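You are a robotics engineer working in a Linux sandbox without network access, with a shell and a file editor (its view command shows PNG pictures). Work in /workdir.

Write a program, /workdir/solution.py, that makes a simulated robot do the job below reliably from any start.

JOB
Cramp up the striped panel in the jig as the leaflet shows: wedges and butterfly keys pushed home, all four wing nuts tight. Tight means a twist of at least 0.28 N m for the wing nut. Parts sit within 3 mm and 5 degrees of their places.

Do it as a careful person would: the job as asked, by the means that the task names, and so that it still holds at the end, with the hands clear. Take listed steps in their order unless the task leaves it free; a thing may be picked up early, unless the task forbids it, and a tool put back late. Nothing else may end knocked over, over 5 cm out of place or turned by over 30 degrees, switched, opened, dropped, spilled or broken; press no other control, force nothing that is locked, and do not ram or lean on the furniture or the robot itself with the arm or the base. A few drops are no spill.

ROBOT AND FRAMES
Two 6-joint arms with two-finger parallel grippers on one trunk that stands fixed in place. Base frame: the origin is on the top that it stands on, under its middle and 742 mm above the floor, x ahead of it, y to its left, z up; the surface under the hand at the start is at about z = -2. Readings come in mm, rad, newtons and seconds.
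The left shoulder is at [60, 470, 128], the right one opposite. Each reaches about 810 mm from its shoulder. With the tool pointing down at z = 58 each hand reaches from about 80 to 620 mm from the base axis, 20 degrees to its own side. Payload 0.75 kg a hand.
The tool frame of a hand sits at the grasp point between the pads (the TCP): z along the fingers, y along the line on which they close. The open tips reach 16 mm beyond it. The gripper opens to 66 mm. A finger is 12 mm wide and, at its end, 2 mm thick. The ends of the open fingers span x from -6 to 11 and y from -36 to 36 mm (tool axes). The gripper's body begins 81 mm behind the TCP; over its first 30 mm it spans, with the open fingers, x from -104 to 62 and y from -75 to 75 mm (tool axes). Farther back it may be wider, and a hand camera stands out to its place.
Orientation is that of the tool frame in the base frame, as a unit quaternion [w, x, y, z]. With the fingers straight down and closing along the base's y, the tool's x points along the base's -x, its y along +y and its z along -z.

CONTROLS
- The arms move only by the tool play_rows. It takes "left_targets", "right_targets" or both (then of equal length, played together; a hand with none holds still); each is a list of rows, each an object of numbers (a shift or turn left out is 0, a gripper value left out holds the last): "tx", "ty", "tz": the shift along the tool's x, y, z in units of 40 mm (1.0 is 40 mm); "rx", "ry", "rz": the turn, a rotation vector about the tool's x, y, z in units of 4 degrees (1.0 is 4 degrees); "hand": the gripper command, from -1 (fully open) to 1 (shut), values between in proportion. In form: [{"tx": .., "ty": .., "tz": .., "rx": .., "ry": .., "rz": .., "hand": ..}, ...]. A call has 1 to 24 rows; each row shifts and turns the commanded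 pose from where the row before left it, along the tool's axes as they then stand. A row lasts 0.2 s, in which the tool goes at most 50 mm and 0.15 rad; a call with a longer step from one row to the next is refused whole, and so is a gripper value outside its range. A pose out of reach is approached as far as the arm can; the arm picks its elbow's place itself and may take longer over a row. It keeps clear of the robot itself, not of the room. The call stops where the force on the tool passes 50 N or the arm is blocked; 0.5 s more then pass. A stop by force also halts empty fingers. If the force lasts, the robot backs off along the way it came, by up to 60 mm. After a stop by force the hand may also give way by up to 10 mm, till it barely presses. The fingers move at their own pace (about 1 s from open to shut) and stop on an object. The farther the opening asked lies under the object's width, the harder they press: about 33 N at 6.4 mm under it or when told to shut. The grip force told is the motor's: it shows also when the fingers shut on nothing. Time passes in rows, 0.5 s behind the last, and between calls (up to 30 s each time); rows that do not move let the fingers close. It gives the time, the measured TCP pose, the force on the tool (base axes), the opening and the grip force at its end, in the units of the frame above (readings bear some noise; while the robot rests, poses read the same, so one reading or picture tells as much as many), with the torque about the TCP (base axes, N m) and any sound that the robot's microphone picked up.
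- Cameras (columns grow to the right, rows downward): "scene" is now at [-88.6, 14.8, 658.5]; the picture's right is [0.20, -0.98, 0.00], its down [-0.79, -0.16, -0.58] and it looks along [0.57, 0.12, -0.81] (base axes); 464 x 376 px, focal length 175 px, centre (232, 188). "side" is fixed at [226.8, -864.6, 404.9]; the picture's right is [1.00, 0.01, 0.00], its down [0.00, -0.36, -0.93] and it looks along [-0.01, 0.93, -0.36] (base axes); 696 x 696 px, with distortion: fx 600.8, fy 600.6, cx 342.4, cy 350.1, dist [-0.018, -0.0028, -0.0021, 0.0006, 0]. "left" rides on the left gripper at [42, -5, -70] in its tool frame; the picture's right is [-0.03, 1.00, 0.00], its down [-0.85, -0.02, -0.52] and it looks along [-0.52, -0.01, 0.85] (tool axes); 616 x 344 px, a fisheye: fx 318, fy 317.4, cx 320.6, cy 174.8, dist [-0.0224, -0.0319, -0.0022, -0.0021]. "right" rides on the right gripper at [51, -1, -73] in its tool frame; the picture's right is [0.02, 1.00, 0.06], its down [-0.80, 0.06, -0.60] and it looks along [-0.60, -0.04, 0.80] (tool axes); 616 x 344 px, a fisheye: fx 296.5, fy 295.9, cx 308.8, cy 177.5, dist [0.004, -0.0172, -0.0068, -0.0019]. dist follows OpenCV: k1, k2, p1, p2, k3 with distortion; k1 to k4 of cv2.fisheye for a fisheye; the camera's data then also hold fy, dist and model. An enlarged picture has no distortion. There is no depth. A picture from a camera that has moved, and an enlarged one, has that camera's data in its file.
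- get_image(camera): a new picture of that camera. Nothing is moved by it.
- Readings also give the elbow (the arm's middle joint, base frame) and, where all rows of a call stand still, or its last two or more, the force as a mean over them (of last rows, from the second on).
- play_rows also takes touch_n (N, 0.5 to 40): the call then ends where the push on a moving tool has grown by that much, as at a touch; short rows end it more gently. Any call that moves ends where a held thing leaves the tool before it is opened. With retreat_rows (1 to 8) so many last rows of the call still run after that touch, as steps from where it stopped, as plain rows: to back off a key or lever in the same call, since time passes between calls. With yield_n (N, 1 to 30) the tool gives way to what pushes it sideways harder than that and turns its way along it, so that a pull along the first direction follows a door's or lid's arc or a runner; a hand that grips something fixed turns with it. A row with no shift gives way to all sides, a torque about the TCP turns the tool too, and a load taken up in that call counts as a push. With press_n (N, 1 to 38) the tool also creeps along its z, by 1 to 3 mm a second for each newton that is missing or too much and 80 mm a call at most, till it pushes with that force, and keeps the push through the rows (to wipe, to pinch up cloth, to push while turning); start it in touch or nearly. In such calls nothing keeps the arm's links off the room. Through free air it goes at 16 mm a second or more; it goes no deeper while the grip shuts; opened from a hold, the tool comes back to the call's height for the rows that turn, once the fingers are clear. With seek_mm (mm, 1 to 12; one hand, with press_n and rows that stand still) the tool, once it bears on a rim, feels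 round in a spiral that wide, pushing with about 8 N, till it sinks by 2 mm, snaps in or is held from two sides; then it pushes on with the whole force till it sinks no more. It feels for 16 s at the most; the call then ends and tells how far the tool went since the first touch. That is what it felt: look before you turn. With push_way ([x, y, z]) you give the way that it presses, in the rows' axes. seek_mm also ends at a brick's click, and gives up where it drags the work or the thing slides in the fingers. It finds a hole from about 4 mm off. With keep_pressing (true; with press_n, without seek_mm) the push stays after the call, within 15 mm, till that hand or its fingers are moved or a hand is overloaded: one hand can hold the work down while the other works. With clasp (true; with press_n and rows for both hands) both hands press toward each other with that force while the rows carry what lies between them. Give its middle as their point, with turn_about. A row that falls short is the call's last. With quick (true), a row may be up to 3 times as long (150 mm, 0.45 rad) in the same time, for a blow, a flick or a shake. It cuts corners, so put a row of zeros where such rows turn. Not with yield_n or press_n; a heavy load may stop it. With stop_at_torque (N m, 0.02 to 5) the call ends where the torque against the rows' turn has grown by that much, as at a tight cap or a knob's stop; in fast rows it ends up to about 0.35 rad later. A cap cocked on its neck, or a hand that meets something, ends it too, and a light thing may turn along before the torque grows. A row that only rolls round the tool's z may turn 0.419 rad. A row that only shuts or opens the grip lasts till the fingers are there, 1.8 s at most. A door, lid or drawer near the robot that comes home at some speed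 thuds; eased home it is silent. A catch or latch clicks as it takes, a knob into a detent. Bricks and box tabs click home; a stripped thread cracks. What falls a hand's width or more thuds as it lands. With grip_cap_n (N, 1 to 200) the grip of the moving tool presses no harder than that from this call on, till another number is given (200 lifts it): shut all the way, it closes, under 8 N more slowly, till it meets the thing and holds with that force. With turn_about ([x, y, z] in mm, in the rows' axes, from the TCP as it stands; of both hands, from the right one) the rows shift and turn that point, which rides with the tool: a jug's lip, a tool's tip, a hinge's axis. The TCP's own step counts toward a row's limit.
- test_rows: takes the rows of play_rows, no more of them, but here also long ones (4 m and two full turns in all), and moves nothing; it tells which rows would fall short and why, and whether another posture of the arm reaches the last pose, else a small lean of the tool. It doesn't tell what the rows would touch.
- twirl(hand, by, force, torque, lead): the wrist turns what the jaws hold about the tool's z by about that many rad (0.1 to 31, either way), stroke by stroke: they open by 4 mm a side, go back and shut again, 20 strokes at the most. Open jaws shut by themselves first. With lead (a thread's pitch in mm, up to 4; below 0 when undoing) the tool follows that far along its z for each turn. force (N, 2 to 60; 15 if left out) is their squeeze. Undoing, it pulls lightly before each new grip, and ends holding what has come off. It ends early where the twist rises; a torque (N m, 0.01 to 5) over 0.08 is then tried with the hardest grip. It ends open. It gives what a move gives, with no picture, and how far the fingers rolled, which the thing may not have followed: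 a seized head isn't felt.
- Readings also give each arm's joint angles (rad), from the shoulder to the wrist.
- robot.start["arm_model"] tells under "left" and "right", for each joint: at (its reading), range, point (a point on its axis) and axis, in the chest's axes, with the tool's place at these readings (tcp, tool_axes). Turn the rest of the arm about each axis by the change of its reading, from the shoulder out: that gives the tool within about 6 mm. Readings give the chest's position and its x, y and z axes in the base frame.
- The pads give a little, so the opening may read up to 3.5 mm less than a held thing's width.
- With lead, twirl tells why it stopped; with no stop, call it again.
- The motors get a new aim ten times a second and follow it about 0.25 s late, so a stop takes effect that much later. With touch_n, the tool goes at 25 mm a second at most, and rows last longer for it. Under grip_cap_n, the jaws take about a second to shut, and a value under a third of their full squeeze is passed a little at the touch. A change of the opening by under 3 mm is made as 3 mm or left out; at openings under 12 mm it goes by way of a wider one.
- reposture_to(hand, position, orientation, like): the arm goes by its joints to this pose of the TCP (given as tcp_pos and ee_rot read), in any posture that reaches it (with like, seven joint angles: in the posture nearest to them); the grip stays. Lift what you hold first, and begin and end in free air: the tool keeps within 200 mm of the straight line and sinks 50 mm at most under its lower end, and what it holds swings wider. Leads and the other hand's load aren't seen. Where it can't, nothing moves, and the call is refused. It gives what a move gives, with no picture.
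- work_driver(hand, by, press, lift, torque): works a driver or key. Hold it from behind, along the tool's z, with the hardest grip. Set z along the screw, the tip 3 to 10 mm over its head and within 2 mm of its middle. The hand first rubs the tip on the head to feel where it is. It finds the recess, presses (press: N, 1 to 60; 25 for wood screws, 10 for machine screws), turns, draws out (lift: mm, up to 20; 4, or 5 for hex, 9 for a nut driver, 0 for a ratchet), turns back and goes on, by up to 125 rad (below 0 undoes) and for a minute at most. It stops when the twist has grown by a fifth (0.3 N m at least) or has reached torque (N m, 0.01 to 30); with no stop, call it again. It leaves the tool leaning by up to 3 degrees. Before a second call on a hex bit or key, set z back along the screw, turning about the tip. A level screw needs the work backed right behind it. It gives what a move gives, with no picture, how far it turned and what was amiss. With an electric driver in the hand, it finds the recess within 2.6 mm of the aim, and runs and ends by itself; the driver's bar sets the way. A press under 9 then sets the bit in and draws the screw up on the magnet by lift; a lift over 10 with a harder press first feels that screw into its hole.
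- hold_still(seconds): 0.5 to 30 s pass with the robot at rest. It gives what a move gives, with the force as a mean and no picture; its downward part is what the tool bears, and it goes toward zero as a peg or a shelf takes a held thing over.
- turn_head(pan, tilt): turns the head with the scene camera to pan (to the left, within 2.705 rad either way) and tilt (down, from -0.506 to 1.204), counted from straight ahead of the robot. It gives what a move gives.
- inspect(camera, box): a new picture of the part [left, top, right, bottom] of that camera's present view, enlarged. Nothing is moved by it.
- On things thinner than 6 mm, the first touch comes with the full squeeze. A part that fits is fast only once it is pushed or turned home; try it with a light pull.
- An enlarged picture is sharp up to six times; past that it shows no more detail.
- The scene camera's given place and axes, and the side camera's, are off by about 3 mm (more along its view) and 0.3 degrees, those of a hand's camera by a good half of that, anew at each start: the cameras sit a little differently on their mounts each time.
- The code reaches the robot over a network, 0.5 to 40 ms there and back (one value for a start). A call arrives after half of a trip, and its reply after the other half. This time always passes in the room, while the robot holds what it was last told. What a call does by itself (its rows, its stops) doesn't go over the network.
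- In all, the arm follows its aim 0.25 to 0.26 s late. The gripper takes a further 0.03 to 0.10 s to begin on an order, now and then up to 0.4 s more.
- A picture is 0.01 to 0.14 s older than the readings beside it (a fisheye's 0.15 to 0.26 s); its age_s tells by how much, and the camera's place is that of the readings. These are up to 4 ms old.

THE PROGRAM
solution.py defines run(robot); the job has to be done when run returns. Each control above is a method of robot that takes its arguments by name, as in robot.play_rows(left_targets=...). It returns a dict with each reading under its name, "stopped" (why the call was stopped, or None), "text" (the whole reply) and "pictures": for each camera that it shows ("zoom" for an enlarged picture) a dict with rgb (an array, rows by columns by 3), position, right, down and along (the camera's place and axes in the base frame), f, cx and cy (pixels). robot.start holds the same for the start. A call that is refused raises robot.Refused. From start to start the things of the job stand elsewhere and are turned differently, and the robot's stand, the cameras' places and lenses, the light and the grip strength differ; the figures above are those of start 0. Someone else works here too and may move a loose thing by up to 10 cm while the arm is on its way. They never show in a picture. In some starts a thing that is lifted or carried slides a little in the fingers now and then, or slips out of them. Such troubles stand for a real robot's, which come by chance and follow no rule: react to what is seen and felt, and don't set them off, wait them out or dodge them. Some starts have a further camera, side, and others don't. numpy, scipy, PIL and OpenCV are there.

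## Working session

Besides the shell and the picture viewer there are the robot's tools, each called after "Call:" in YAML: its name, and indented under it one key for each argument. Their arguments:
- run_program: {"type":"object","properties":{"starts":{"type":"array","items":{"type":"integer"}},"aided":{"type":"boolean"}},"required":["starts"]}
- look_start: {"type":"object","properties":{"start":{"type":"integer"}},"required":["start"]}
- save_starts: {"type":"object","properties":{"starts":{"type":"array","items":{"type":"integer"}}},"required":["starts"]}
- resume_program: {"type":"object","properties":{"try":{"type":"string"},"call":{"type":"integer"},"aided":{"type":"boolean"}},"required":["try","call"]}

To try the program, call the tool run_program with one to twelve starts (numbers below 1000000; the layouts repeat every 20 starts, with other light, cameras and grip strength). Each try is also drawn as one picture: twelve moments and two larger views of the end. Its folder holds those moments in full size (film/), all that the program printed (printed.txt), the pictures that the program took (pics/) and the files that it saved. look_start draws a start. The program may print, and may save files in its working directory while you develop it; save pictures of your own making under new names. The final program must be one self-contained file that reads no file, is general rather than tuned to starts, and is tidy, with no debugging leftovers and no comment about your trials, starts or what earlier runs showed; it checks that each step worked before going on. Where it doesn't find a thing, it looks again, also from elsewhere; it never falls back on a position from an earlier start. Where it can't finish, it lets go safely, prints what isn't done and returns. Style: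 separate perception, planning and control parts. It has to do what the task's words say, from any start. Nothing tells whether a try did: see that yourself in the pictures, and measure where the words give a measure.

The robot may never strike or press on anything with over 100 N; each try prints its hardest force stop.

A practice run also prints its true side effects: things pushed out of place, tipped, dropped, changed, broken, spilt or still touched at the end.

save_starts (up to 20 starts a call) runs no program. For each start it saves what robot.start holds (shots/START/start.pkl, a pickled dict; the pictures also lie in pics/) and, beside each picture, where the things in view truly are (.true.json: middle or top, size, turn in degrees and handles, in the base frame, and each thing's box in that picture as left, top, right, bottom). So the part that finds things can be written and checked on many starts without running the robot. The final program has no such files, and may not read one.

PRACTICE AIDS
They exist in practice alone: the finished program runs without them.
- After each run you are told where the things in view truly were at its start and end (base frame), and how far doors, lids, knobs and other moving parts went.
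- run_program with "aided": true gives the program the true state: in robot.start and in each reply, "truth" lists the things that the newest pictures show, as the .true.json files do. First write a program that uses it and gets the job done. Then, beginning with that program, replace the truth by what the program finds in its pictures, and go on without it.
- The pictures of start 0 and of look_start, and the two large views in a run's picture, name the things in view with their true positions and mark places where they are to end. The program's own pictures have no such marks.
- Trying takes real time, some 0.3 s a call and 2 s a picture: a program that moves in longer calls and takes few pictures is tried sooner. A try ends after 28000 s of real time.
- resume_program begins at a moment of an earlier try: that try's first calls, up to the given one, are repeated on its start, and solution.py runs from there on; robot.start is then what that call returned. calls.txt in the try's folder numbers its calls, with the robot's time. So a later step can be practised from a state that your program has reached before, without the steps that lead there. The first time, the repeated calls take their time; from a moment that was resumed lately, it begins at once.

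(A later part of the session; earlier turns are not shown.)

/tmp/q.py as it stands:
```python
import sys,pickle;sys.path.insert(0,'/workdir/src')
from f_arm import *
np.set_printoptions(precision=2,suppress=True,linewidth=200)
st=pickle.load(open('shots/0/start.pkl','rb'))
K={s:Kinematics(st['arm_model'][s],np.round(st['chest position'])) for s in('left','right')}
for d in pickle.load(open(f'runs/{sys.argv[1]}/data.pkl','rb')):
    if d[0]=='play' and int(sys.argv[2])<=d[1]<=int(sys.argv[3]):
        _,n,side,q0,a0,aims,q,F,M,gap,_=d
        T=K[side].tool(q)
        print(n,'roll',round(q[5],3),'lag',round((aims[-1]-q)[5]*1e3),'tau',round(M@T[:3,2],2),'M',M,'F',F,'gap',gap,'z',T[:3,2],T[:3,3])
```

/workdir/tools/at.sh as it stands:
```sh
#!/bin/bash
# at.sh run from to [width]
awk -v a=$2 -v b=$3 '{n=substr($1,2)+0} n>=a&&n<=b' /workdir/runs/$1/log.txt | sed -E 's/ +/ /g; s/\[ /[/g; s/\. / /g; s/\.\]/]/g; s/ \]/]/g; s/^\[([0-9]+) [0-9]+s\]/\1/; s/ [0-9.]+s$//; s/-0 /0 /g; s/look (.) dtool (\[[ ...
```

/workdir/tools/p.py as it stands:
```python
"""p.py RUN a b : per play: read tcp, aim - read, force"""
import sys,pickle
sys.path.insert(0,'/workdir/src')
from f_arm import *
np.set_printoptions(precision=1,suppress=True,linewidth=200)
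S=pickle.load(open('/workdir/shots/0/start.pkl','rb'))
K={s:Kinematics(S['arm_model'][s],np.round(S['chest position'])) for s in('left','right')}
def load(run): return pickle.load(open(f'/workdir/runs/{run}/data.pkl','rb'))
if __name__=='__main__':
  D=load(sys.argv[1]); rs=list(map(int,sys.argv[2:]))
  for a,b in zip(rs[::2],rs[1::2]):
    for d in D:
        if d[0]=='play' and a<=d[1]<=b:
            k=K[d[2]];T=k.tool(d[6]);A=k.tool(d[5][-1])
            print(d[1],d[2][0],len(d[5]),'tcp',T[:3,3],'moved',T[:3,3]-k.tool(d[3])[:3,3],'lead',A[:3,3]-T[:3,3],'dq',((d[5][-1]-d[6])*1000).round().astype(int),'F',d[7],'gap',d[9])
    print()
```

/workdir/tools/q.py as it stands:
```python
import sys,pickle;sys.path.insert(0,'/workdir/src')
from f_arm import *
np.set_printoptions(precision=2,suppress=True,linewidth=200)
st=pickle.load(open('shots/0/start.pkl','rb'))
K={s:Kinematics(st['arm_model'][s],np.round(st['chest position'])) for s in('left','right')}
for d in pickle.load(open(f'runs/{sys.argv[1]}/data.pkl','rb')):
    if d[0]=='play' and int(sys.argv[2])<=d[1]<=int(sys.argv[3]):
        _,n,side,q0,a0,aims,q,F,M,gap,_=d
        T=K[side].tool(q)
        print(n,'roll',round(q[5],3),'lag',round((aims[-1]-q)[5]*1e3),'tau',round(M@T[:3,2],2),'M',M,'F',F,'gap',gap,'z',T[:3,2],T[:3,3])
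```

Call:
run_program:
  starts: [100,101,102,103,104,105,106,107,108,109,110,111]

```text
start 100: the program ran to its end; ended at 113 s after 136 calls; force stops 0; side effects: none; picture: runs/033_start100/film.png
truly, at the start (base frame, mm): dark stave middle [321.0, 483.0, 8.0], turned 99.0 degrees; light stave middle [201.0, 456.0, 8.0], turned 96.0 degrees; dark stave middle [475.0, 392.0, 8.0], turned -91.0 degrees; butterfly key middle [514.0, 216.0, 10.0], turned -75.0 degrees; butterfly key middle [604.0, 380.0, 10.0], turned -90.0 degrees; butterfly key middle [552.0, 336.0, 10.0], turned -131.0 degrees; butterfly key middle [552.0, 459.0, 10.0], turned -80.0 degrees; clamping bar middle [352.0, -114.0, 10.0], turned -9.0 degrees; clamping bar middle [304.0, -187.0, 10.0], turned -15.0 degrees; red wedge middle [356.0, -305.0, 44.0], turned 80.0 degrees; red wedge middle [344.0, -371.0, 44.0], turned 80.0 degrees; thick washer middle [242.0, -284.0, 19.0], turned -121.0 degrees; thick washer middle [230.0, -351.0, 19.0], turned 81.0 degrees; thick washer middle [299.0, -295.0, 19.0], turned -87.0 degrees; thick washer middle [287.0, -362.0, 19.0], turned 96.0 degrees; wing nut middle [132.0, -276.0, 19.0], turned -137.0 degrees
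truly, at the end (base frame, mm): dark stave middle [392.0, 88.0, 41.0], turned 83.0 degrees; light stave middle [201.0, 456.0, 8.0], turned 96.0 degrees; dark stave middle [475.0, 392.0, 8.0], turned -91.0 degrees; butterfly key middle [514.0, 216.0, 10.0], turned -75.0 degrees; butterfly key middle [604.0, 380.0, 10.0], turned -90.0 degrees; butterfly key middle [552.0, 336.0, 10.0], turned -131.0 degrees; butterfly key middle [552.0, 459.0, 10.0], turned -80.0 degrees; clamping bar middle [352.0, -114.0, 10.0], turned -9.0 degrees; clamping bar middle [304.0, -187.0, 10.0], turned -15.0 degrees; red wedge middle [356.0, -305.0, 44.0], turned 80.0 degrees; red wedge middle [344.0, -371.0, 44.0], turned 80.0 degrees; thick washer middle [242.0, -284.0, 19.0], turned -121.0 degrees; thick washer middle [230.0, -351.0, 19.0], turned 81.0 degrees; thick washer middle [299.0, -295.0, 19.0], turned -87.0 degrees; thick washer middle [287.0, -362.0, 19.0], turned 96.0 degrees; wing nut middle [132.0, -276.0, 19.0], turned -137.0 degrees
TROUBLE 66 lay_stave the left arm was stopped: stopped in row 13 (left hand): the arm was blocked (arm near the robot's body); the commanded 
TROUBLE 99 lay_stave the fingers don't get round the light stave
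TROUBLE 123 lay_stave no hand can get at the light stave
TROUBLE 136 lay_stave no hand can get at the light stave
FAIL 136 Trouble('no hand can get at the light stave')

start 101: the program ran to its end; ended at 362 s after 257 calls; force stops 0; side effects: none; picture: runs/033_start101/film.png
truly, at the start (base frame, mm): dark stave middle [122.0, 174.0, 0.0], turned -90.0 degrees; light stave middle [411.0, 310.0, 0.0], turned -91.0 degrees; dark stave middle [274.0, 276.0, 0.0], turned -68.0 degrees; butterfly key middle [475.0, 26.0, 2.0], turned -87.0 degrees; butterfly key middle [453.0, 123.0, 2.0], turned -104.0 degrees; butterfly key middle [551.0, 273.0, 2.0], turned -116.0 degrees; butterfly key middle [494.0, 281.0, 2.0], turned -90.0 degrees; clamping bar middle [356.0, -298.0, 2.0], turned -7.0 degrees; clamping bar middle [365.0, -397.0, 2.0], turned -8.0 degrees; red wedge middle [448.0, -522.0, 35.0], turned 75.0 degrees; red wedge middle [432.0, -584.0, 35.0], turned 75.0 degrees; thick washer middle [341.0, -494.0, 10.0], turned 62.0 degrees; thick washer middle [325.0, -556.0, 10.0], turned 72.0 degrees; thick washer middle [393.0, -508.0, 10.0], turned 66.0 degrees; thick washer middle [378.0, -570.0, 10.0], turned 74.0 degrees; wing nut middle [225.0, -470.0, 10.0], turned 138.0 degrees
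truly, at the end (base frame, mm): dark stave middle [274.0, -99.0, 32.0], turned -92.0 degrees; light stave middle [323.0, -101.0, 32.0], turned -92.0 degrees; dark stave middle [374.0, -102.0, 32.0], turned 89.0 degrees; butterfly key middle [475.0, 26.0, 2.0], turned -87.0 degrees; butterfly key middle [453.0, 123.0, 2.0], turned -104.0 degrees; butterfly key middle [551.0, 273.0, 2.0], turned -116.0 degrees; butterfly key middle [494.0, 281.0, 2.0], turned -90.0 degrees; clamping bar middle [356.0, -298.0, 2.0], turned -7.0 degrees; clamping bar middle [365.0, -397.0, 2.0], turned -8.0 degrees; red wedge middle [448.0, -522.0, 35.0], turned 75.0 degrees; red wedge middle [432.0, -584.0, 35.0], turned 75.0 degrees; thick washer middle [341.0, -494.0, 10.0], turned 62.0 degrees; thick washer middle [325.0, -556.0, 10.0], turned 72.0 degrees; thick washer middle [393.0, -508.0, 10.0], turned 66.0 degrees; thick washer middle [378.0, -570.0, 10.0], turned 74.0 degrees; wing nut middle [225.0, -470.0, 10.0], turned 138.0 degrees
TROUBLE 28 lay_stave the dark stave is not where it was
TROUBLE 181 lay_stave something is in the right hand's way
TROUBLE 207 lay_stave something is in the right hand's way
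TROUBLE 232 lay_stave something is in the right hand's way
TROUBLE 257 lay_stave something is in the right hand's way
FAIL 257 Trouble("something is in the right hand's way")

start 102: the program ran to its end; ended at 2063 s after 1814 calls; force stops 0; side effects: none; picture: runs/033_start102/film.png
truly, at the start (base frame, mm): dark stave middle [105.0, 232.0, 9.0], turned -108.0 degrees; light stave middle [253.0, 256.0, 9.0], turned -74.0 degrees; dark stave middle [374.0, 245.0, 9.0], turned -79.0 degrees; butterfly key middle [508.0, 166.0, 11.0], turned -70.0 degrees; butterfly key middle [497.0, 249.0, 11.0], turned -102.0 degrees; butterfly key middle [453.0, 189.0, 11.0], turned -69.0 degrees; butterfly key middle [493.0, 316.0, 11.0], turned -65.0 degrees; clamping bar middle [230.0, -296.0, 11.0], turned 5.0 degrees; clamping bar middle [361.0, -376.0, 11.0], turned 4.0 degrees; red wedge middle [557.0, -446.0, 47.0], turned 94.0 degrees; red wedge middle [562.0, -516.0, 47.0], turned 94.0 degrees; thick washer middle [437.0, -455.0, 21.0], turned -81.0 degrees; thick washer middle [443.0, -525.0, 21.0], turned -93.0 degrees; thick washer middle [497.0, -451.0, 21.0], turned -71.0 degrees; thick washer middle [501.0, -520.0, 21.0], turned -89.0 degrees; wing nut middle [307.0, -473.0, 20.0], turned 31.0 degrees
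truly, at the end (base frame, mm): dark stave middle [369.0, -80.0, 44.0], turned 97.0 degrees; light stave middle [316.0, -86.0, 44.0], turned -83.0 degrees; dark stave middle [263.0, -92.0, 44.0], turned -83.0 degrees; butterfly key middle [281.0, -23.0, 56.0], turned 97.0 degrees; butterfly key middle [340.0, -60.0, 56.0], turned -83.0 degrees; butterfly key middle [351.0, -149.0, 57.0], turned 97.0 degrees; butterfly key middle [293.0, -112.0, 56.0], turned 97.0 degrees; clamping bar middle [303.0, 27.0, 66.0], turned -173.0 degrees; clamping bar middle [330.0, -200.0, 66.0], turned -173.0 degrees; red wedge middle [225.0, -49.0, 56.0], turned 97.0 degrees; red wedge middle [237.0, -145.0, 56.0], turned 97.0 degrees; thick washer middle [221.0, -213.0, 81.0], turned -137.0 degrees; thick washer middle [437.0, -187.0, 81.0], turned 118.0 degrees; thick washer middle [194.0, 14.0, 81.0], turned 138.0 degrees; thick washer middle [410.0, 40.0, 81.0], turned 3.0 degrees; wing nut middle [438.0, -187.0, 95.0], turned -46.0 degrees
TROUBLE 385 set_key the key is not where it was
TROUBLE 1235 run_down a nut is not to be seen on its stud
DONE 1814 2204

start 103: the program ran to its end; ended at 2095 s after 1517 calls; force stops 0; side effects: none; picture: runs/033_start103/film.png
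truly, at the start (base frame, mm): dark stave middle [154.0, 161.0, 10.0], turned -93.0 degrees; light stave middle [289.0, 321.0, 10.0], turned -76.0 degrees; dark stave middle [446.0, 258.0, 10.0], turned -102.0 degrees; butterfly key middle [486.0, 56.0, 12.0], turned -50.0 degrees; butterfly key middle [494.0, 130.0, 12.0], turned -80.0 degrees; butterfly key middle [593.0, 264.0, 12.0], turned -69.0 degrees; butterfly key middle [567.0, 174.0, 12.0], turned -88.0 degrees; clamping bar middle [412.0, -287.0, 12.0], turned 0.0 degrees; clamping bar middle [325.0, -370.0, 12.0], turned 7.0 degrees; red wedge middle [458.0, -481.0, 46.0], turned 84.0 degrees; red wedge middle [451.0, -548.0, 46.0], turned 84.0 degrees; thick washer middle [343.0, -469.0, 21.0], turned 77.0 degrees; thick washer middle [336.0, -536.0, 21.0], turned 75.0 degrees; thick washer middle [400.0, -476.0, 21.0], turned -89.0 degrees; thick washer middle [393.0, -542.0, 21.0], turned -77.0 degrees; wing nut middle [223.0, -478.0, 20.0], turned -49.0 degrees
truly, at the end (base frame, mm): dark stave middle [272.0, -79.0, 43.0], turned -94.0 degrees; light stave middle [323.0, -82.0, 43.0], turned 86.0 degrees; dark stave middle [375.0, -85.0, 43.0], turned 86.0 degrees; butterfly key middle [296.0, -102.0, 55.0], turned -94.0 degrees; butterfly key middle [350.0, -62.0, 55.0], turned -94.0 degrees; butterfly key middle [345.0, -148.0, 55.0], turned 86.0 degrees; butterfly key middle [302.0, -16.0, 55.0], turned -94.0 degrees; clamping bar middle [332.0, 29.0, 65.0], turned 176.0 degrees; clamping bar middle [315.0, -193.0, 65.0], turned -4.0 degrees; red wedge middle [237.0, -124.0, 55.0], turned 86.0 degrees; red wedge middle [243.0, -30.0, 55.0], turned 86.0 degrees; thick washer middle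 [421.0, -200.0, 79.0], turned 48.0 degrees; thick washer middle [212.0, -186.0, 79.0], turned -159.0 degrees; thick washer middle [435.0, 22.0, 79.0], turned 3.0 degrees; thick washer middle [226.0, 35.0, 79.0], turned -17.0 degrees; wing nut middle [211.0, -186.0, 92.0], turned 123.0 degrees
TROUBLE 103 lay_stave the dark stave is not where it was
DONE 1517 2293

start 104: the program ran to its end; ended at 2154 s after 1523 calls; force stops 0; side effects: none; picture: runs/033_start104/film.png
truly, at the start (base frame, mm): dark stave middle [285.0, 308.0, 10.0], turned -98.0 degrees; light stave middle [155.0, 224.0, 10.0], turned -95.0 degrees; dark stave middle [382.0, 265.0, 10.0], turned -86.0 degrees; butterfly key middle [529.0, 148.0, 12.0], turned -50.0 degrees; butterfly key middle [552.0, 224.0, 12.0], turned -115.0 degrees; butterfly key middle [582.0, 271.0, 12.0], turned -61.0 degrees; butterfly key middle [478.0, 238.0, 12.0], turned -73.0 degrees; clamping bar middle [348.0, -294.0, 12.0], turned 3.0 degrees; clamping bar middle [348.0, -374.0, 12.0], turned 6.0 degrees; red wedge middle [490.0, -447.0, 48.0], turned 107.0 degrees; red wedge middle [510.0, -514.0, 48.0], turned 107.0 degrees; thick washer middle [374.0, -482.0, 21.0], turned -91.0 degrees; thick washer middle [394.0, -549.0, 21.0], turned -54.0 degrees; thick washer middle [431.0, -465.0, 21.0], turned 82.0 degrees; thick washer middle [451.0, -532.0, 21.0], turned 87.0 degrees; wing nut middle [260.0, -531.0, 21.0], turned 99.0 degrees
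truly, at the end (base frame, mm): dark stave middle [392.0, -79.0, 45.0], turned 92.0 degrees; light stave middle [338.0, -80.0, 45.0], turned -88.0 degrees; dark stave middle [285.0, -82.0, 45.0], turned -88.0 degrees; butterfly key middle [309.0, -14.0, 57.0], turned -88.0 degrees; butterfly key middle [367.0, -147.0, 57.0], turned -88.0 degrees; butterfly key middle [312.0, -104.0, 57.0], turned -88.0 degrees; butterfly key middle [364.0, -57.0, 57.0], turned -88.0 degrees; clamping bar middle [340.0, -197.0, 68.0], turned 1.0 degrees; clamping bar middle [336.0, 35.0, 68.0], turned -178.0 degrees; red wedge middle [253.0, -134.0, 57.0], turned 92.0 degrees; red wedge middle [250.0, -33.0, 57.0], turned -88.0 degrees; thick washer middle [232.0, -201.0, 82.0], turned 15.0 degrees; thick washer middle [450.0, -194.0, 82.0], turned -72.0 degrees; thick washer middle [225.0, 31.0, 82.0], turned 36.0 degrees; thick washer middle [444.0, 39.0, 82.0], turned 10.0 degrees; wing nut middle [225.0, 32.0, 96.0], turned 156.0 degrees
DONE 1523 2199

start 105: the program ran to its end; ended at 1189 s after 916 calls; force stops 0; side effects: press nut is still touched; picture: runs/033_start105/film.png
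truly, at the start (base frame, mm): dark stave middle [101.0, 262.0, 1.0], turned -118.0 degrees; light stave middle [371.0, 322.0, 1.0], turned -102.0 degrees; dark stave middle [253.0, 293.0, 1.0], turned -94.0 degrees; butterfly key middle [545.0, 179.0, 3.0], turned -57.0 degrees; butterfly key middle [447.0, 227.0, 3.0], turned -89.0 degrees; butterfly key middle [504.0, 354.0, 3.0], turned -96.0 degrees; butterfly key middle [523.0, 411.0, 3.0], turned -58.0 degrees; clamping bar middle [443.0, -230.0, 3.0], turned 7.0 degrees; clamping bar middle [408.0, -310.0, 3.0], turned 9.0 degrees; red wedge middle [529.0, -393.0, 37.0], turned 98.0 degrees; red wedge middle [539.0, -459.0, 37.0], turned 98.0 degrees; thick washer middle [417.0, -410.0, 12.0], turned -90.0 degrees; thick washer middle [426.0, -476.0, 12.0], turned 86.0 degrees; thick washer middle [472.0, -402.0, 12.0], turned -77.0 degrees; thick washer middle [482.0, -468.0, 12.0], turned 112.0 degrees; wing nut middle [294.0, -430.0, 12.0], turned 10.0 degrees
truly, at the end (base frame, mm): dark stave middle [381.0, -30.0, 34.0], turned 95.0 degrees; light stave middle [331.0, -34.0, 34.0], turned 95.0 degrees; dark stave middle [280.0, -39.0, 34.0], turned -85.0 degrees; butterfly key middle [300.0, 27.0, 46.0], turned -85.0 degrees; butterfly key middle [361.0, -96.0, 46.0], turned -85.0 degrees; butterfly key middle [354.0, -11.0, 47.0], turned -85.0 degrees; butterfly key middle [307.0, -58.0, 46.0], turned -85.0 degrees; clamping bar middle [321.0, 74.0, 56.0], turned -176.0 degrees; clamping bar middle [339.0, -144.0, 56.0], turned -175.0 degrees; red wedge middle [245.0, 4.0, 46.0], turned 95.0 degrees; red wedge middle [253.0, -89.0, 46.0], turned 95.0 degrees; thick washer middle [442.0, -134.0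, 70.0], turned 88.0 degrees; thick washer middle [236.0, -153.0, 70.0], turned 172.0 degrees; thick washer middle [218.0, 66.0, 70.0], turned -100.0 degrees; thick washer middle [424.0, 83.0, 70.0], turned -106.0 degrees; wing nut middle [217.0, 66.0, 90.0], turned -141.0 degrees
TROUBLE 794 start_nut the right arm was stopped: stopped in row 8 (right hand): the held thing left the tool; the commanded pose is now the me
TROUBLE 857 start_nut the nut is not in its place
TROUBLE 911 start_nut the right arm was stopped: stopped in row 18 (right hand): the arm was blocked (hand on something outside); the commande
FAIL 916 Trouble("something is in the right hand's way")

start 106: the program ran to its end; ended at 1088 s after 882 calls; force stops 1, the hardest at 50 N; side effects: press nut is still touched; picture: runs/033_start106/film.png
truly, at the start (base frame, mm): dark stave middle [257.0, 272.0, 6.0], turned -123.0 degrees; light stave middle [137.0, 262.0, 6.0], turned -103.0 degrees; dark stave middle [392.0, 283.0, 6.0], turned -112.0 degrees; butterfly key middle [542.0, 144.0, 8.0], turned -57.0 degrees; butterfly key middle [556.0, 218.0, 8.0], turned -115.0 degrees; butterfly key middle [559.0, 265.0, 8.0], turned -83.0 degrees; butterfly key middle [515.0, 323.0, 8.0], turned -68.0 degrees; clamping bar middle [276.0, -269.0, 8.0], turned -8.0 degrees; clamping bar middle [373.0, -352.0, 8.0], turned -9.0 degrees; red wedge middle [455.0, -429.0, 41.0], turned -83.0 degrees; red wedge middle [462.0, -494.0, 41.0], turned 96.0 degrees; thick washer middle [345.0, -442.0, 17.0], turned 80.0 degrees; thick washer middle [352.0, -506.0, 17.0], turned 104.0 degrees; thick washer middle [399.0, -436.0, 17.0], turned -89.0 degrees; thick washer middle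 [407.0, -500.0, 17.0], turned -89.0 degrees; wing nut middle [223.0, -454.0, 17.0], turned -56.0 degrees
truly, at the end (base frame, mm): dark stave middle [271.0, -70.0, 38.0], turned -90.0 degrees; light stave middle [321.0, -70.0, 38.0], turned 90.0 degrees; dark stave middle [370.0, -70.0, 38.0], turned 90.0 degrees; butterfly key middle [296.0, -91.0, 50.0], turned -90.0 degrees; butterfly key middle [296.0, -8.0, 50.0], turned -90.0 degrees; butterfly key middle [346.0, -132.0, 50.0], turned -90.0 degrees; butterfly key middle [345.0, -49.0, 50.0], turned -90.0 degrees; clamping bar middle [320.0, -177.0, 59.0], turned 0.0 degrees; clamping bar middle [322.0, 37.0, 59.0], turned 0.0 degrees; red wedge middle [241.0, -25.0, 50.0], turned -90.0 degrees; red wedge middle [241.0, -117.0, 50.0], turned 90.0 degrees; thick washer middle [219.0, -178.0, 73.0], turned -138.0 degrees; thick washer middle [421.0, -177.0, 73.0], turned -50.0 degrees; thick washer middle [219.0, 36.0, 73.0], turned -38.0 degrees; thick washer middle [422.0, 37.0, 73.0], turned -35.0 degrees; wing nut middle [231.0, 47.0, 101.0], turned 65.0 degrees
TROUBLE 786 start_nut the nut is not held as it should be
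TROUBLE 822 start_nut the right arm was stopped: stopped in row 4 (right hand): the force on the tool passed its limit at 50 N (the readings a
TROUBLE 842 start_nut something is in the right hand's way
TROUBLE 882 start_nut the nut is not held as it should be
FAIL 882 Trouble('the nut is not held as it should be')

start 107: the program ran to its end; ended at 1026 s after 1047 calls; force stops 0; side effects: none; picture: runs/033_start107/film.png
truly, at the start (base frame, mm): dark stave middle [275.0, 325.0, 9.0], turned 92.0 degrees; light stave middle [116.0, 205.0, 9.0], turned 86.0 degrees; dark stave middle [382.0, 275.0, 9.0], turned -87.0 degrees; butterfly key middle [472.0, 85.0, 11.0], turned -98.0 degrees; butterfly key middle [450.0, 206.0, 11.0], turned -78.0 degrees; butterfly key middle [529.0, 255.0, 11.0], turned -101.0 degrees; butterfly key middle [479.0, 381.0, 11.0], turned -74.0 degrees; clamping bar middle [229.0, -282.0, 11.0], turned -2.0 degrees; clamping bar middle [204.0, -338.0, 11.0], turned 3.0 degrees; red wedge middle [460.0, -465.0, 48.0], turned 84.0 degrees; red wedge middle [452.0, -536.0, 48.0], turned 84.0 degrees; thick washer middle [338.0, -452.0, 21.0], turned 92.0 degrees; thick washer middle [330.0, -523.0, 21.0], turned 98.0 degrees; thick washer middle [398.0, -460.0, 21.0], turned 91.0 degrees; thick washer middle [390.0, -530.0, 21.0], turned 65.0 degrees; wing nut middle [222.0, -430.0, 21.0], turned -94.0 degrees
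truly, at the end (base frame, mm): dark stave middle [360.0, -55.0, 45.0], turned 88.0 degrees; light stave middle [306.0, -53.0, 45.0], turned -92.0 degrees; dark stave middle [251.0, -51.0, 45.0], turned -92.0 degrees; butterfly key middle [281.0, 16.0, 57.0], turned -92.0 degrees; butterfly key middle [331.0, -122.0, 57.0], turned 89.0 degrees; butterfly key middle [333.0, -31.0, 57.0], turned 88.0 degrees; butterfly key middle [278.0, -75.0, 57.0], turned 88.0 degrees; clamping bar middle [301.0, -171.0, 68.0], turned 179.0 degrees; clamping bar middle [310.0, 64.0, 68.0], turned 178.0 degrees; red wedge middle [216.0, -102.0, 57.0], turned 88.0 degrees; red wedge middle [219.0, -1.0, 57.0], turned 88.0 degrees; thick washer middle [413.0, -173.0, 83.0], turned 98.0 degrees; thick washer middle [192.0, -168.0, 83.0], turned -133.0 degrees; thick washer middle [420.0, 60.0, 83.0], turned -139.0 degrees; thick washer middle [199.0, 67.0, 83.0], turned -79.0 degrees; wing nut middle [413.0, -174.0, 103.0], turned 3.0 degrees
TROUBLE 175 set_key the key is not where it was
TROUBLE 965 start_nut the fingers don't get round the nut
TROUBLE 991 start_nut the fingers don't get round the nut
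TROUBLE 1021 start_nut the fingers don't get round the nut
TROUBLE 1047 start_nut the fingers don't get round the nut
FAIL 1047 Trouble("the fingers don't get round the nut")

start 108: the program ran to its end; ended at 78 s after 99 calls; force stops 0; side effects: none; picture: runs/033_start108/film.png
truly, at the start (base frame, mm): dark stave middle [270.0, 439.0, 4.0], turned 89.0 degrees; light stave middle [192.0, 458.0, 4.0], turned 87.0 degrees; dark stave middle [376.0, 431.0, 4.0], turned -98.0 degrees; butterfly key middle [465.0, 270.0, 7.0], turned -116.0 degrees; butterfly key middle [464.0, 337.0, 7.0], turned -72.0 degrees; butterfly key middle [440.0, 377.0, 7.0], turned -74.0 degrees; butterfly key middle [454.0, 502.0, 7.0], turned -93.0 degrees; clamping bar middle [364.0, -120.0, 7.0], turned 2.0 degrees; clamping bar middle [240.0, -211.0, 7.0], turned 5.0 degrees; red wedge middle [518.0, -300.0, 44.0], turned 84.0 degrees; red wedge middle [511.0, -372.0, 44.0], turned 84.0 degrees; thick washer middle [395.0, -288.0, 16.0], turned 69.0 degrees; thick washer middle [389.0, -359.0, 16.0], turned 76.0 degrees; thick washer middle [457.0, -294.0, 16.0], turned 69.0 degrees; thick washer middle [449.0, -366.0, 16.0], turned 55.0 degrees; wing nut middle [287.0, -276.0, 16.0], turned -105.0 degrees
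truly, at the end (base frame, mm): dark stave middle [359.0, 82.0, 40.0], turned 92.0 degrees; light stave middle [192.0, 458.0, 4.0], turned 87.0 degrees; dark stave middle [376.0, 431.0, 4.0], turned -98.0 degrees; butterfly key middle [465.0, 270.0, 7.0], turned -116.0 degrees; butterfly key middle [464.0, 337.0, 7.0], turned -72.0 degrees; butterfly key middle [440.0, 377.0, 7.0], turned -74.0 degrees; butterfly key middle [454.0, 502.0, 7.0], turned -93.0 degrees; clamping bar middle [364.0, -120.0, 7.0], turned 2.0 degrees; clamping bar middle [240.0, -211.0, 7.0], turned 5.0 degrees; red wedge middle [518.0, -300.0, 44.0], turned 84.0 degrees; red wedge middle [511.0, -372.0, 44.0], turned 84.0 degrees; thick washer middle [395.0, -288.0, 16.0], turned 69.0 degrees; thick washer middle [389.0, -359.0, 16.0], turned 76.0 degrees; thick washer middle [457.0, -294.0, 16.0], turned 69.0 degrees; thick washer middle [449.0, -366.0, 16.0], turned 55.0 degrees; wing nut middle [287.0, -276.0, 16.0], turned -105.0 degrees
TROUBLE 58 lay_stave no hand can get at the light stave
TROUBLE 73 lay_stave no hand can get at the light stave
TROUBLE 86 lay_stave no hand can get at the light stave
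TROUBLE 99 lay_stave no hand can get at the light stave
FAIL 99 Trouble('no hand can get at the light stave')

start 109: the program ran to its end; ended at 1964 s after 1593 calls; force stops 0; side effects: none; picture: runs/033_start109/film.png
truly, at the start (base frame, mm): dark stave middle [110.0, 216.0, 9.0], turned -100.0 degrees; light stave middle [373.0, 303.0, 9.0], turned -82.0 degrees; dark stave middle [260.0, 291.0, 9.0], turned -63.0 degrees; butterfly key middle [437.0, 120.0, 11.0], turned -100.0 degrees; butterfly key middle [452.0, 228.0, 11.0], turned -97.0 degrees; butterfly key middle [513.0, 226.0, 11.0], turned -107.0 degrees; butterfly key middle [513.0, 307.0, 11.0], turned -101.0 degrees; clamping bar middle [295.0, -251.0, 11.0], turned -6.0 degrees; clamping bar middle [279.0, -337.0, 11.0], turned 3.0 degrees; red wedge middle [472.0, -443.0, 46.0], turned 86.0 degrees; red wedge middle [467.0, -512.0, 46.0], turned 86.0 degrees; thick washer middle [354.0, -435.0, 20.0], turned -105.0 degrees; thick washer middle [350.0, -503.0, 20.0], turned -99.0 degrees; thick washer middle [412.0, -439.0, 20.0], turned 110.0 degrees; thick washer middle [407.0, -507.0, 20.0], turned 72.0 degrees; wing nut middle [225.0, -445.0, 20.0], turned 101.0 degrees
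truly, at the end (base frame, mm): dark stave middle [240.0, -57.0, 43.0], turned -92.0 degrees; light stave middle [292.0, -59.0, 43.0], turned 88.0 degrees; dark stave middle [345.0, -61.0, 43.0], turned 88.0 degrees; butterfly key middle [268.0, 8.0, 55.0], turned -92.0 degrees; butterfly key middle [265.0, -80.0, 55.0], turned -92.0 degrees; butterfly key middle [316.0, -125.0, 55.0], turned -92.0 degrees; butterfly key middle [319.0, -37.0, 55.0], turned -92.0 degrees; clamping bar middle [287.0, -173.0, 65.0], turned -2.0 degrees; clamping bar middle [295.0, 53.0, 65.0], turned 178.0 degrees; red wedge middle [206.0, -105.0, 55.0], turned 88.0 degrees; red wedge middle [209.0, -7.0, 55.0], turned 88.0 degrees; thick washer middle [395.0, -176.0, 80.0], turned 108.0 degrees; thick washer middle [182.0, -169.0, 80.0], turned -124.0 degrees; thick washer middle [403.0, 51.0, 80.0], turned -156.0 degrees; thick washer middle [189.0, 58.0, 80.0], turned -77.0 degrees; wing nut middle [189.0, 58.0, 93.0], turned 71.0 degrees
DONE 1593 2139

start 110: the program ran to its end; ended at 2300 s after 1579 calls; force stops 1, the hardest at 50 N; side effects: none; picture: runs/033_start110/film.png
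truly, at the start (base frame, mm): dark stave middle [94.0, 219.0, 0.0], turned -119.0 degrees; light stave middle [291.0, 221.0, 0.0], turned -105.0 degrees; dark stave middle [402.0, 258.0, 0.0], turned -93.0 degrees; butterfly key middle [539.0, 124.0, 2.0], turned -114.0 degrees; butterfly key middle [439.0, 94.0, 2.0], turned -91.0 degrees; butterfly key middle [467.0, 190.0, 2.0], turned -80.0 degrees; butterfly key middle [499.0, 311.0, 2.0], turned -84.0 degrees; clamping bar middle [343.0, -303.0, 2.0], turned 3.0 degrees; clamping bar middle [311.0, -386.0, 2.0], turned -3.0 degrees; red wedge middle [505.0, -472.0, 36.0], turned 99.0 degrees; red wedge middle [513.0, -538.0, 36.0], turned 97.0 degrees; thick washer middle [393.0, -486.0, 11.0], turned -80.0 degrees; thick washer middle [400.0, -552.0, 11.0], turned 100.0 degrees; thick washer middle [449.0, -479.0, 11.0], turned -59.0 degrees; thick washer middle [456.0, -544.0, 11.0], turned 92.0 degrees; wing nut middle [290.0, -482.0, 11.0], turned 141.0 degrees
truly, at the end (base frame, mm): dark stave middle [368.0, -106.0, 33.0], turned 88.0 degrees; light stave middle [317.0, -104.0, 33.0], turned -92.0 degrees; dark stave middle [267.0, -102.0, 33.0], turned -92.0 degrees; butterfly key middle [295.0, -40.0, 45.0], turned -92.0 degrees; butterfly key middle [292.0, -124.0, 45.0], turned -92.0 degrees; butterfly key middle [340.0, -168.0, 45.0], turned -92.0 degrees; butterfly key middle [343.0, -83.0, 46.0], turned 88.0 degrees; clamping bar middle [312.0, -214.0, 54.0], turned 178.0 degrees; clamping bar middle [321.0, 4.0, 54.0], turned 178.0 degrees; red wedge middle [234.0, -147.0, 44.0], turned 88.0 degrees; red wedge middle [237.0, -55.0, 44.0], turned -92.0 degrees; thick washer middle [210.0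, -210.0, 68.0], turned -150.0 degrees; thick washer middle [416.0, -217.0, 68.0], turned 82.0 degrees; thick washer middle [218.0, 8.0, 68.0], turned 142.0 degrees; thick washer middle [424.0, 1.0, 68.0], turned 52.0 degrees; wing nut middle [416.0, -216.0, 81.0], turned -118.0 degrees
TROUBLE 454 set_key the key does not go home
TROUBLE 752 start_nut the right arm was stopped: stopped in row 4 (right hand): the force on the tool passed its limit at 50 N (the readings a
DONE 1579 2433

start 111: the program ran to its end; ended at 1943 s after 1364 calls; force stops 0; side effects: none; picture: runs/033_start111/film.png
truly, at the start (base frame, mm): dark stave middle [188.0, 249.0, 2.0], turned -121.0 degrees; light stave middle [349.0, 373.0, 2.0], turned -76.0 degrees; dark stave middle [446.0, 368.0, 2.0], turned -85.0 degrees; butterfly key middle [513.0, 183.0, 4.0], turned -107.0 degrees; butterfly key middle [561.0, 271.0, 4.0], turned -110.0 degrees; butterfly key middle [522.0, 337.0, 4.0], turned -116.0 degrees; butterfly key middle [559.0, 395.0, 4.0], turned -129.0 degrees; clamping bar middle [351.0, -210.0, 4.0], turned -2.0 degrees; clamping bar middle [322.0, -280.0, 4.0], turned 1.0 degrees; red wedge middle [531.0, -363.0, 41.0], turned 93.0 degrees; red wedge middle [535.0, -435.0, 41.0], turned 91.0 degrees; thick washer middle [407.0, -368.0, 14.0], turned 76.0 degrees; thick washer middle [411.0, -440.0, 14.0], turned 111.0 degrees; thick washer middle [469.0, -365.0, 14.0], turned 97.0 degrees; thick washer middle [472.0, -438.0, 14.0], turned -82.0 degrees; wing nut middle [275.0, -387.0, 13.0], turned -137.0 degrees
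truly, at the end (base frame, mm): dark stave middle [283.0, 5.0, 38.0], turned -94.0 degrees; light stave middle [338.0, 1.0, 38.0], turned 86.0 degrees; dark stave middle [393.0, -2.0, 38.0], turned 86.0 degrees; butterfly key middle [309.0, -20.0, 50.0], turned -94.0 degrees; butterfly key middle [315.0, 72.0, 50.0], turned -93.0 degrees; butterfly key middle [362.0, -69.0, 51.0], turned -93.0 degrees; butterfly key middle [367.0, 23.0, 51.0], turned 86.0 degrees; clamping bar middle [331.0, -117.0, 61.0], turned 176.0 degrees; clamping bar middle [346.0, 120.0, 61.0], turned -4.0 degrees; red wedge middle [253.0, 58.0, 50.0], turned 86.0 degrees; red wedge middle [247.0, -44.0, 50.0], turned 86.0 degrees; thick washer middle [220.0, -109.0, 76.0], turned -171.0 degrees; thick washer middle [443.0, -124.0, 76.0], turned -76.0 degrees; thick washer middle [234.0, 128.0, 76.0], turned -153.0 degrees; thick washer middle [457.0, 113.0, 76.0], turned -124.0 degrees; wing nut middle [233.0, 127.0, 90.0], turned -31.0 degrees
TROUBLE 65 lay_stave the left arm was stopped: stopped in row 6 (left hand): the held thing left the tool; the commanded pose is now the meas
TROUBLE 1304 snug_up a nut is not to be seen on its stud
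TROUBLE 1324 snug_up a nut is not to be seen on its stud
TROUBLE 1344 snug_up a nut is not to be seen on its stud
TROUBLE 1364 snug_up a nut is not to be seen on its stud
FAIL 1364 Trouble('a nut is not to be seen on its stud')
```

```bash
cd /workdir; tools/at.sh 033_start100 60 100 150 | grep -v "^.. gap"; echo; tools/at.sh 033_start101 170 183 170
```

```text
60 bear [0 0 -0] off [1.3 -2.2 3.6] [0.3 -0.6 -0] F [2.6 -1.8 2.2] gap 0.0
62 l [0.2 -0.6 -0.3 0.1 0 0.2] jig 0.60/272 dark stave 0.73/334 [-0.5 0.1 0.2 0.2 0.1 -0.2] injig [51.9 -0.3 34.1 -0.5 -0.2 89.7]
62 CHECK dark stave [-0.2 0.1 0.1] 0.5
62 STEP 1 lay_stave [('light stave', array([0., -0]))] real 105
63 TEXT ['every row is in reach'] None
64 TEXT ['every row is in reach'] None
65 TEXT ['every row is in reach'] None
65 HOP light stave [195 459 -2] left cost 3.2 to [328 97 32] True
65 way l [[196, 451, 66]]
66 TEXT ["stopped in row 13 (left hand): the arm was blocked (arm near the robot's body); the commanded pose is now the measured one"] stopped in row 
66 TROUBLE the left arm was stopped: stopped in row 13 (left hand): the arm was blocked (arm near the robot's body); the commanded pose is now the mea
67 way l [[320, 445, 290]]
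82 HOP light stave [195 459 -2] left cost 6.2 to [328 97 32] True
82 way l [[196, 457, 68]]
84 l [-0.3 -1.4 -1 0.4 0.2 0] jig 0.00/0 light stave 0.94/268 [1.2 4.5 0 0 0 0.5] injig [-187.9 349 0.1 0 0 103.1]
91 settle 7 False [14.8 -4.9 38.7] [-0.2 1.2 4.3] bend 2.32
92 l [-0.1 -0.1 -0.1 0.1 0.1 -0] jig 0.00/0 light stave 0.94/270 [0 0.2 0 0 0 0] injig [-188.1 349 0.1 0 0 103.1]
99 settle 7 False [15.1 -4.9 51.1] [-0.1 1.3 4.3] bend 2.32
99 TROUBLE the fingers don't get round the light stave
100 way l [[320, 445, 290]]

170 settle 5 True [0.3 -0.1 -0.2] [0.2 -0.1 -0] bend 1.26
171 bear [0 0 0] off [1.4 0.9 1.2] [-0.2 0.3 -0] F [0.7 1.6 2.5] gap 48.5
172 gap 55.5 -> 55.5 0.0 N
174 r [-0.1 0.9 -0.2 0 0.1 0.1] jig 0.23/468 dark stave 0.90/313 [-0.3 -0.3 -0.3 -0.1 0.1 0.8] injig [-54.5 -0.1 33.7 0 0.2 -89.2]
174 CHECK dark stave [-2.5 0.3 -0.3] 0.2
174 way r [[407, -100, 86]]
177 r [-4.7 0.3 -0.1 0.2 0 0.1] jig 0.38/907
181 TROUBLE something is in the right hand's way
182 way r [[320, -495, 290]]
```

```bash
cd /workdir && tools/at.sh 033_start105 780 916 150 | grep -v " way " | head -120
```

```text
780 r [-2.2 -1.2 0.6 0.1 -0.1 0.3] jig 0.00/0 nut 0.82/106 [0.5 0.6 0 0 0 0.2] injig [-71.2 -399.6 10 0 0 4.7]
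781 settle 1 True [0.5 -0.7 0.8] [-0.2 -0.3 0.2] bend 2.19
782 r [-0.1 -0.3 0 0 0 0] jig 0.00/0 nut 0.80/125 [0.1 0 0 0 0 -0] injig [-71.1 -399.6 10 0 0 4.7]
784 settle 2 True [0.3 -0.4 -0.6] [-0.2 -0.3 0.1] bend 2.22
785 gap 0 -> 36.7 33.0 N
787 r [-0.1 0 -0.1 0 0 0] jig 0.00/0 held 0.84/144 [-0.1 -0.1 0.3 -0.1 -0.8 0.4] injig [-71.8 -401 40.9 -0.5 -0.7 4.6]
790 r [-0.1 -0.1 0.5 -0.1 0 0.1] jig 0.70/511 held 0.79/145 [0.3 0 0 0.1 -0.3 0.1] injig [-107.5 112.3 117.3 0.3 -0.2 14.9]
791 settle 1 True [-0.3 0.1 -0.6] [-0.1 0 -0.5] bend 0.85
792 r [-0.4 -0.3 -0.2 0 0 0] jig 0.72/567 held 0.79/148 [0.2 0.1 -0.2 0 -0.1 -0] injig [-106.4 111.8 93.4 0 -0.2 15.4]
792 settle 0 True [-0.4 -0.2 -0.7] [-0.2 0 -0.4] bend 0.85
793 bear [0 0 -4] off [0.5 -0.2 1.2] [0 0 -0.2] F [1.1 3.2 12.7] gap 36.7
794 TEXT ['stopped in row 8 (right hand): the held thing left the tool; the commanded pose is now the measured one'] stopped in row 8 (right hand): th
794 TROUBLE the right arm was stopped: stopped in row 8 (right hand): the held thing left the tool; the commanded pose is now the measured one
795 TEXT ['stopped in row 7 (right hand): the held thing left the tool; the commanded pose is now the measured one'] stopped in row 7 (right hand): th
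809 HOP nut [309 -471 7] right cost 1.4 to [217 67 85] True
811 r [-0.7 0.1 0 -0.1 0.1 -0.1] jig 0.00/0 nut 0.82/105 [0.2 0 0 0 0 -0.6] injig [-62.6 -450.9 9.7 0 0 107]
812 settle 1 True [1.1 -0.5 1.9] [0.2 0.3 -0.1] bend 2.01
813 r [0.2 0 0.2 0 0 -0] jig 0.00/0 nut 0.77/128 [0 0 0 0 0 0.2] injig [-62.6 -450.9 9.7 0 0 107.1]
814 settle 1 True [-0.5 0 -0.5] [0 0 0.2] bend 2.04
815 gap 0 -> 36.7 32.9 N
817 r [-0.1 0.2 -0.2 0 0 -0] jig 0.00/0 held 0.87/144 [-0.7 0.1 0.5 0 0.2 -0] injig [-63.8 -451.7 39.8 0.1 0.1 106.9]
820 r [-0.2 0.1 0.1 0 0 0] jig 0.69/519 held 0.74/144 [0.3 0.4 -0.2 -0.1 -0.2 -0] injig [-104.2 112.6 113.8 -0.4 -0.6 14.9]
827 settle 7 False [-0.6 -0.7 -3.1] [0.2 -0.5 -0.2] bend 0.86
828 r [-0.4 -0.1 0.2 0 0 0] jig 0.69/542 held 0.72/154 [0.4 0.3 12.3 2.5 -0.7 1.4] injig [-106.4 111.5 103.4 2.1 -0.3 16.6]
835 settle 7 False [-0.6 0.5 -0.7] [-0.3 -0.5 0] bend 0.82
836 r [-0.2 0 0.2 0 0 0] jig 0.68/532 held 0.73/175 [-0.5 -2.2 11.3 -0.3 1.9 0.7] injig [-106.5 110.2 104.9 -1.1 1.6 15.6]
843 settle 7 False [-0.2 1.4 0.9] [-1 -0.3 -0.4] bend 0.88
844 bear [0 0 -4] off [-0.5 1.6 6] [-0.4 0.5 -0.6] F [0.3 12.1 22.1] gap 29.1
847 bear [0 0 -4] off [35.9 -6.6 1.9] [-1.5 1.6 4.4] F [10.4 20.1 4] gap 28.3
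848 bear [0 0 4] off [-0.6 0.5 -1.6] [-0.2 -0.3 -0.8] F [-3.3 3 -2.7] gap 28.3
849 bear [0 0 -1] off [-0.2 0.2 1.5] [0 0.1 -0] F [0.1 13.3 6.7] gap 28.3
850 gap 35.3 -> 35.0 31.3 N
855 l [-0.2 -0.1 0.1 0 0 -0.1] jig 0.71/520 nut 0.15/109 [0 0 0 0 0 0] injig [-106 112 97 0 0 -29]
857 l [-0.4 -0.4 0.2 0 0 -0] jig 0.76/382 nut 0.12/108 [0 0 0 0 0 0] injig [-106 112 97 0 0 -29]
857 TROUBLE the nut is not in its place
871 HOP nut [371 -406 7] right cost 1.4 to [217 67 85] True
872 TEXT ['heard: thud'] None
873 r [-0.2 0.1 1 0 0 -0] jig 0.00/0 nut 0.80/102 [0 0.6 0 0 0 -0.1] injig [7.3 -389.8 9.7 0 0 109.8]
874 settle 1 True [0.4 0.9 0.2] [0 0.1 0] bend 1.74
875 r [0.1 0 0.1 0 0 -0] jig 0.00/0 nut 0.76/126 [0 -0.2 0 0 0 0.1] injig [7.5 -389.8 9.7 0 0 109.9]
879 settle 4 True [-0.2 -0.5 -0.2] [-0.2 0.3 0.1] bend 1.77
880 gap 0 -> 36.7 32.8 N
882 r [-0.1 -0.1 0.5 0.1 0.1 0] jig 0.00/0 held 0.87/145 [-0.3 -0.2 0.7 0.1 0.2 0.3] injig [6.8 -388.5 41 0.4 -0.2 110]
885 r [0 -0.3 0.1 -0.1 0 0] jig 0.72/498 held 0.73/148 [0.2 0.1 0.4 0.1 0 -0.1] injig [-102.2 112.7 114.1 -0.1 -0.3 14.5]
892 settle 7 False [3 -2.1 -1.8] [0.3 -1.1 0.1] bend 0.85
893 r [0.3 0 0 0 0 0] jig 0.68/539 held 0.79/145 [0.2 -0.7 11.5 -8.2 -0.9 -3] injig [-102.8 109.2 104.2 -9.1 -1.9 11.9]
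900 settle 7 False [2.9 -1.3 -1.9] [0.1 0.2 -0] bend 1.04
901 r [-0.1 0 0 0 0 0.1] jig 0.66/383 held 0.79/176 [-0.1 -0.1 11.1 -1.1 -0.6 1] injig [-103 110.2 103.6 -0.8 -0.6 15.9]
908 settle 7 False [0.8 0.9 2.2] [0.1 0 -0.1] bend 1.06
909 bear [0 0 -4] off [1.3 1 7] [-0.4 0.5 -0.4] F [14.4 11.3 26.3] gap 29.4
911 TEXT ['stopped in row 18 (right hand): the arm was blocked (hand on something outside); the commanded pose is now the measured one'] stopped in ro
911 TROUBLE the right arm was stopped: stopped in row 18 (right hand): the arm was blocked (hand on something outside); the commanded pose is now the 
915 r [0.5 -3.3 -2.9 0.4 -0.1 -0] jig 0.49/342 held 0.84/196 [0.9 -2.2 9.1 -5.7 -1.4 1.5] injig [-198.2 49.6 50.9 -5.5 0.4 -28.1]
916 Traceback (most recent call last):
```

```bash
cd /workdir && python tools/p.py 033_start105 793 796; python tools/q.py 033_start105 793 795; tools/at.sh 033_start106 770 824 150 | grep -v " way "; echo; tools/at.sh 033_start110 738 760 150 | grep -v " way "
```

```text
793 r 7 tcp [227.6  45.  100.5] moved [ 0.9  0.  -3.2] lead [ -0.2  -4.1 -16.2] dq [-2 21 16 -1 -3  9] F [ 1.1  3.2 12.7] gap 36.7
794 r 72 tcp [239.6  40.   95.7] moved [12.1 -4.9 -4.7] lead [-19.6   1.9   1.6] dq [   78   -58    91  -118   -86 -5017] F [-0.7 -3.   0.9] gap 6.1
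795 r 7 tcp [238.4  42.  144.6] moved [-1.2  1.9 48.8] lead [ 1.8 -1.1 10.3] dq [ -4 -14 -10   1  10 -10] F [-1.8 -5.  -2.3] gap 0.0
796 r 21 tcp [ 322.4 -498.5  285.4] moved [  84.  -540.4  140.9] lead [-5.5 -3.1  2.8] dq [-28 -20   9  17   3 -21] F [7.3 0.5 4.4] gap 0.0

793 roll 2.418 lag 9 tau -0.06 M [-0.09 -0.05  0.07] F [ 1.1  3.2 12.7] gap 36.7 z [-0.14  0.13 -0.98] [227.56  44.98 100.48]
794 roll 1.926 lag -5017 tau -0.26 M [-0.1   0.05  0.28] F [-0.7 -3.   0.9] gap 6.1 z [-0.11  0.13 -0.99] [239.61  40.04  95.75]
795 roll 1.961 lag -10 tau 0.06 M [ 0.08 -0.07 -0.08] F [-1.8 -5.  -2.3] gap 0.0 z [-0.11  0.13 -0.99] [238.37  41.96 144.55]
771 settle 7 False [0.6 -1.4 0.7] [0 -0.2 0.3] bend 0.93
772 r [0.1 0.2 0 -0.1 0 -0] jig 0.78/480 held 0.85/129 [0.1 0.1 0.2 0.1 -0.1 -0] injig [-105.2 110.7 95.1 0 -0.5 -165.3]
779 settle 7 False [0.2 0.6 0.9] [0.3 0 -0.2] bend 0.92
780 bear [0 0 -4] off [-0.4 -0.1 -1] [0.3 -0.1 0.1] F [3.6 9.7 12.1] gap 35.5
783 bear [0 0 -4] off [5.7 -4.8 -3.5] [-0.4 -1 0.8] F [3.8 6.9 0.3] gap 2.6
784 bear [0 0 4] off [-1.5 2.4 5.1] [0.1 0.7 -0.1] F [0.5 3.8 -3.6] gap 2.6
785 r [0.1 0 0 0 -0.1 0] jig 0.75/361 held 0.14/40 [0 0 0 0 0 0] injig [-102 109.4 92.8 0.2 0.8 154.2]
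786 r [0 0 0 0 0 -0] jig 0.71/238 held 0.12/39 [0 0 0 0 0 0] injig [-102 109.4 92.8 0.2 0.8 154.2]
786 TROUBLE the nut is not held as it should be
803 TEXT ['every row is in reach'] None
803 HOP nut [234 -535 8] right cost 0.4 to [214 34 84] True
804 TEXT ['heard: thud'] None
805 r [0.3 -0.4 0.3 0.1 0.1 -0] jig 0.00/0 nut 0.88/107 [0.1 -0.2 0 0 0 -0.4] injig [-83.1 -482.6 9.9 0 0 61.8]
806 settle 1 True [-0.6 1.4 -1.1] [0.1 0.3 -0.2] bend 2.31
807 r [0.1 -0.1 0.1 0 0.1 0.1] jig 0.00/0 nut 0.84/123 [0 -0.1 0 0 0 0.1] injig [-83.1 -482.6 9.9 0 0 61.9]
809 settle 2 True [-0.2 0.4 0.3] [-0.3 0 -0.3] bend 2.35
810 gap 0 -> 35.5 32.8 N
812 r [0 0.3 0.3 0 0 -0.1] jig 0.00/0 held 0.87/138 [-0.4 -0.2 0.4 -0.1 0.4 -0.1] injig [-83 -482.1 41 0.3 0.3 61.7]
815 r [0.4 -0.2 0 -0.1 0 -0] jig 0.76/466 held 0.82/132 [0.4 -0.2 0.1 0 -0.3 -0.1] injig [-105.7 111.1 112 -0.3 -0.8 15]
818 settle 3 True [-0.3 0.2 0.4] [0.2 -0.1 0.1] bend 0.93
819 r [-0.1 0 0.1 0 0 0] jig 0.78/490 held 0.87/131 [-0.1 -0.1 0 -0.2 0.2 0] injig [-106.4 112 94.5 -0.3 0.3 14.9]
819 settle 0 True [-0.4 0 0.3] [0.3 -0.3 0.1] bend 0.93
820 bear [0 0 -4] off [-0.3 -0.2 -1.1] [0.4 -0.3 -0.2] F [1.9 4.9 11.8] gap 35.5
822 TEXT ['stopped in row 4 (right hand): the force on the tool passed its limit at 50 N (the readings are from after the stop); the commanded pose is
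822 TROUBLE the right arm was stopped: stopped in row 4 (right hand): the force on the tool passed its limit at 50 N (the readings are from after the 

738 gap 0 -> 36.2 31.8 N
740 r [-0.1 -0.2 -0.2 0 0 0] jig 0.14/21 held 0.85/140 [0.2 0.2 -0.3 0.1 -0.1 -0.1] injig [-16.6 -389.4 39.2 0.6 0.1 142.5]
742 r [0.2 0 0.3 0 0 0] jig 0.69/450 held 0.82/140 [-0.3 -0.2 0.1 -0.4 0.3 -0.2] injig [105.6 -113.9 116.6 0.4 0.2 -135.1]
749 settle 7 False [-1 -0.4 0.3] [-0.7 -0.1 -0.5] bend 1.33
750 r [0 0 0.2 0 0 0] jig 0.68/432 held 0.86/138 [0.2 0.1 -0.1 0 0 -0.1] injig [104.9 -112.8 94.2 -1 -0.3 -134.7]
751 settle 1 True [0.1 0.2 0.1] [-0.4 0 0.5] bend 1.33
752 TEXT ['stopped in row 4 (right hand): the force on the tool passed its limit at 50 N (the readings are from after the stop); the commanded pose is
752 TROUBLE the right arm was stopped: stopped in row 4 (right hand): the force on the tool passed its limit at 50 N (the readings are from after the 
753 bear [0 0 4] off [1.7 0.5 2.6] [0.2 0.2 -0.1] F [0.6 0 -6.1] gap 36.2
758 r [-0.6 0.1 0 -0.2 0 0] jig 0.82/524 held 0.88/132 [0.3 -0.1 -0.7 -0.3 0.3 0.3] injig [79.3 -211.1 37.4 -0.2 -0.2 -0]
759 settle 1 True [0.3 -0.4 0.4] [0.1 -0.1 -0.1] bend 1.79
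760 bear [0 0 -3] off [0.2 -0.7 -0.4] [0 0 0] F [2.1 -0.8 7.3] gap 36.2
```

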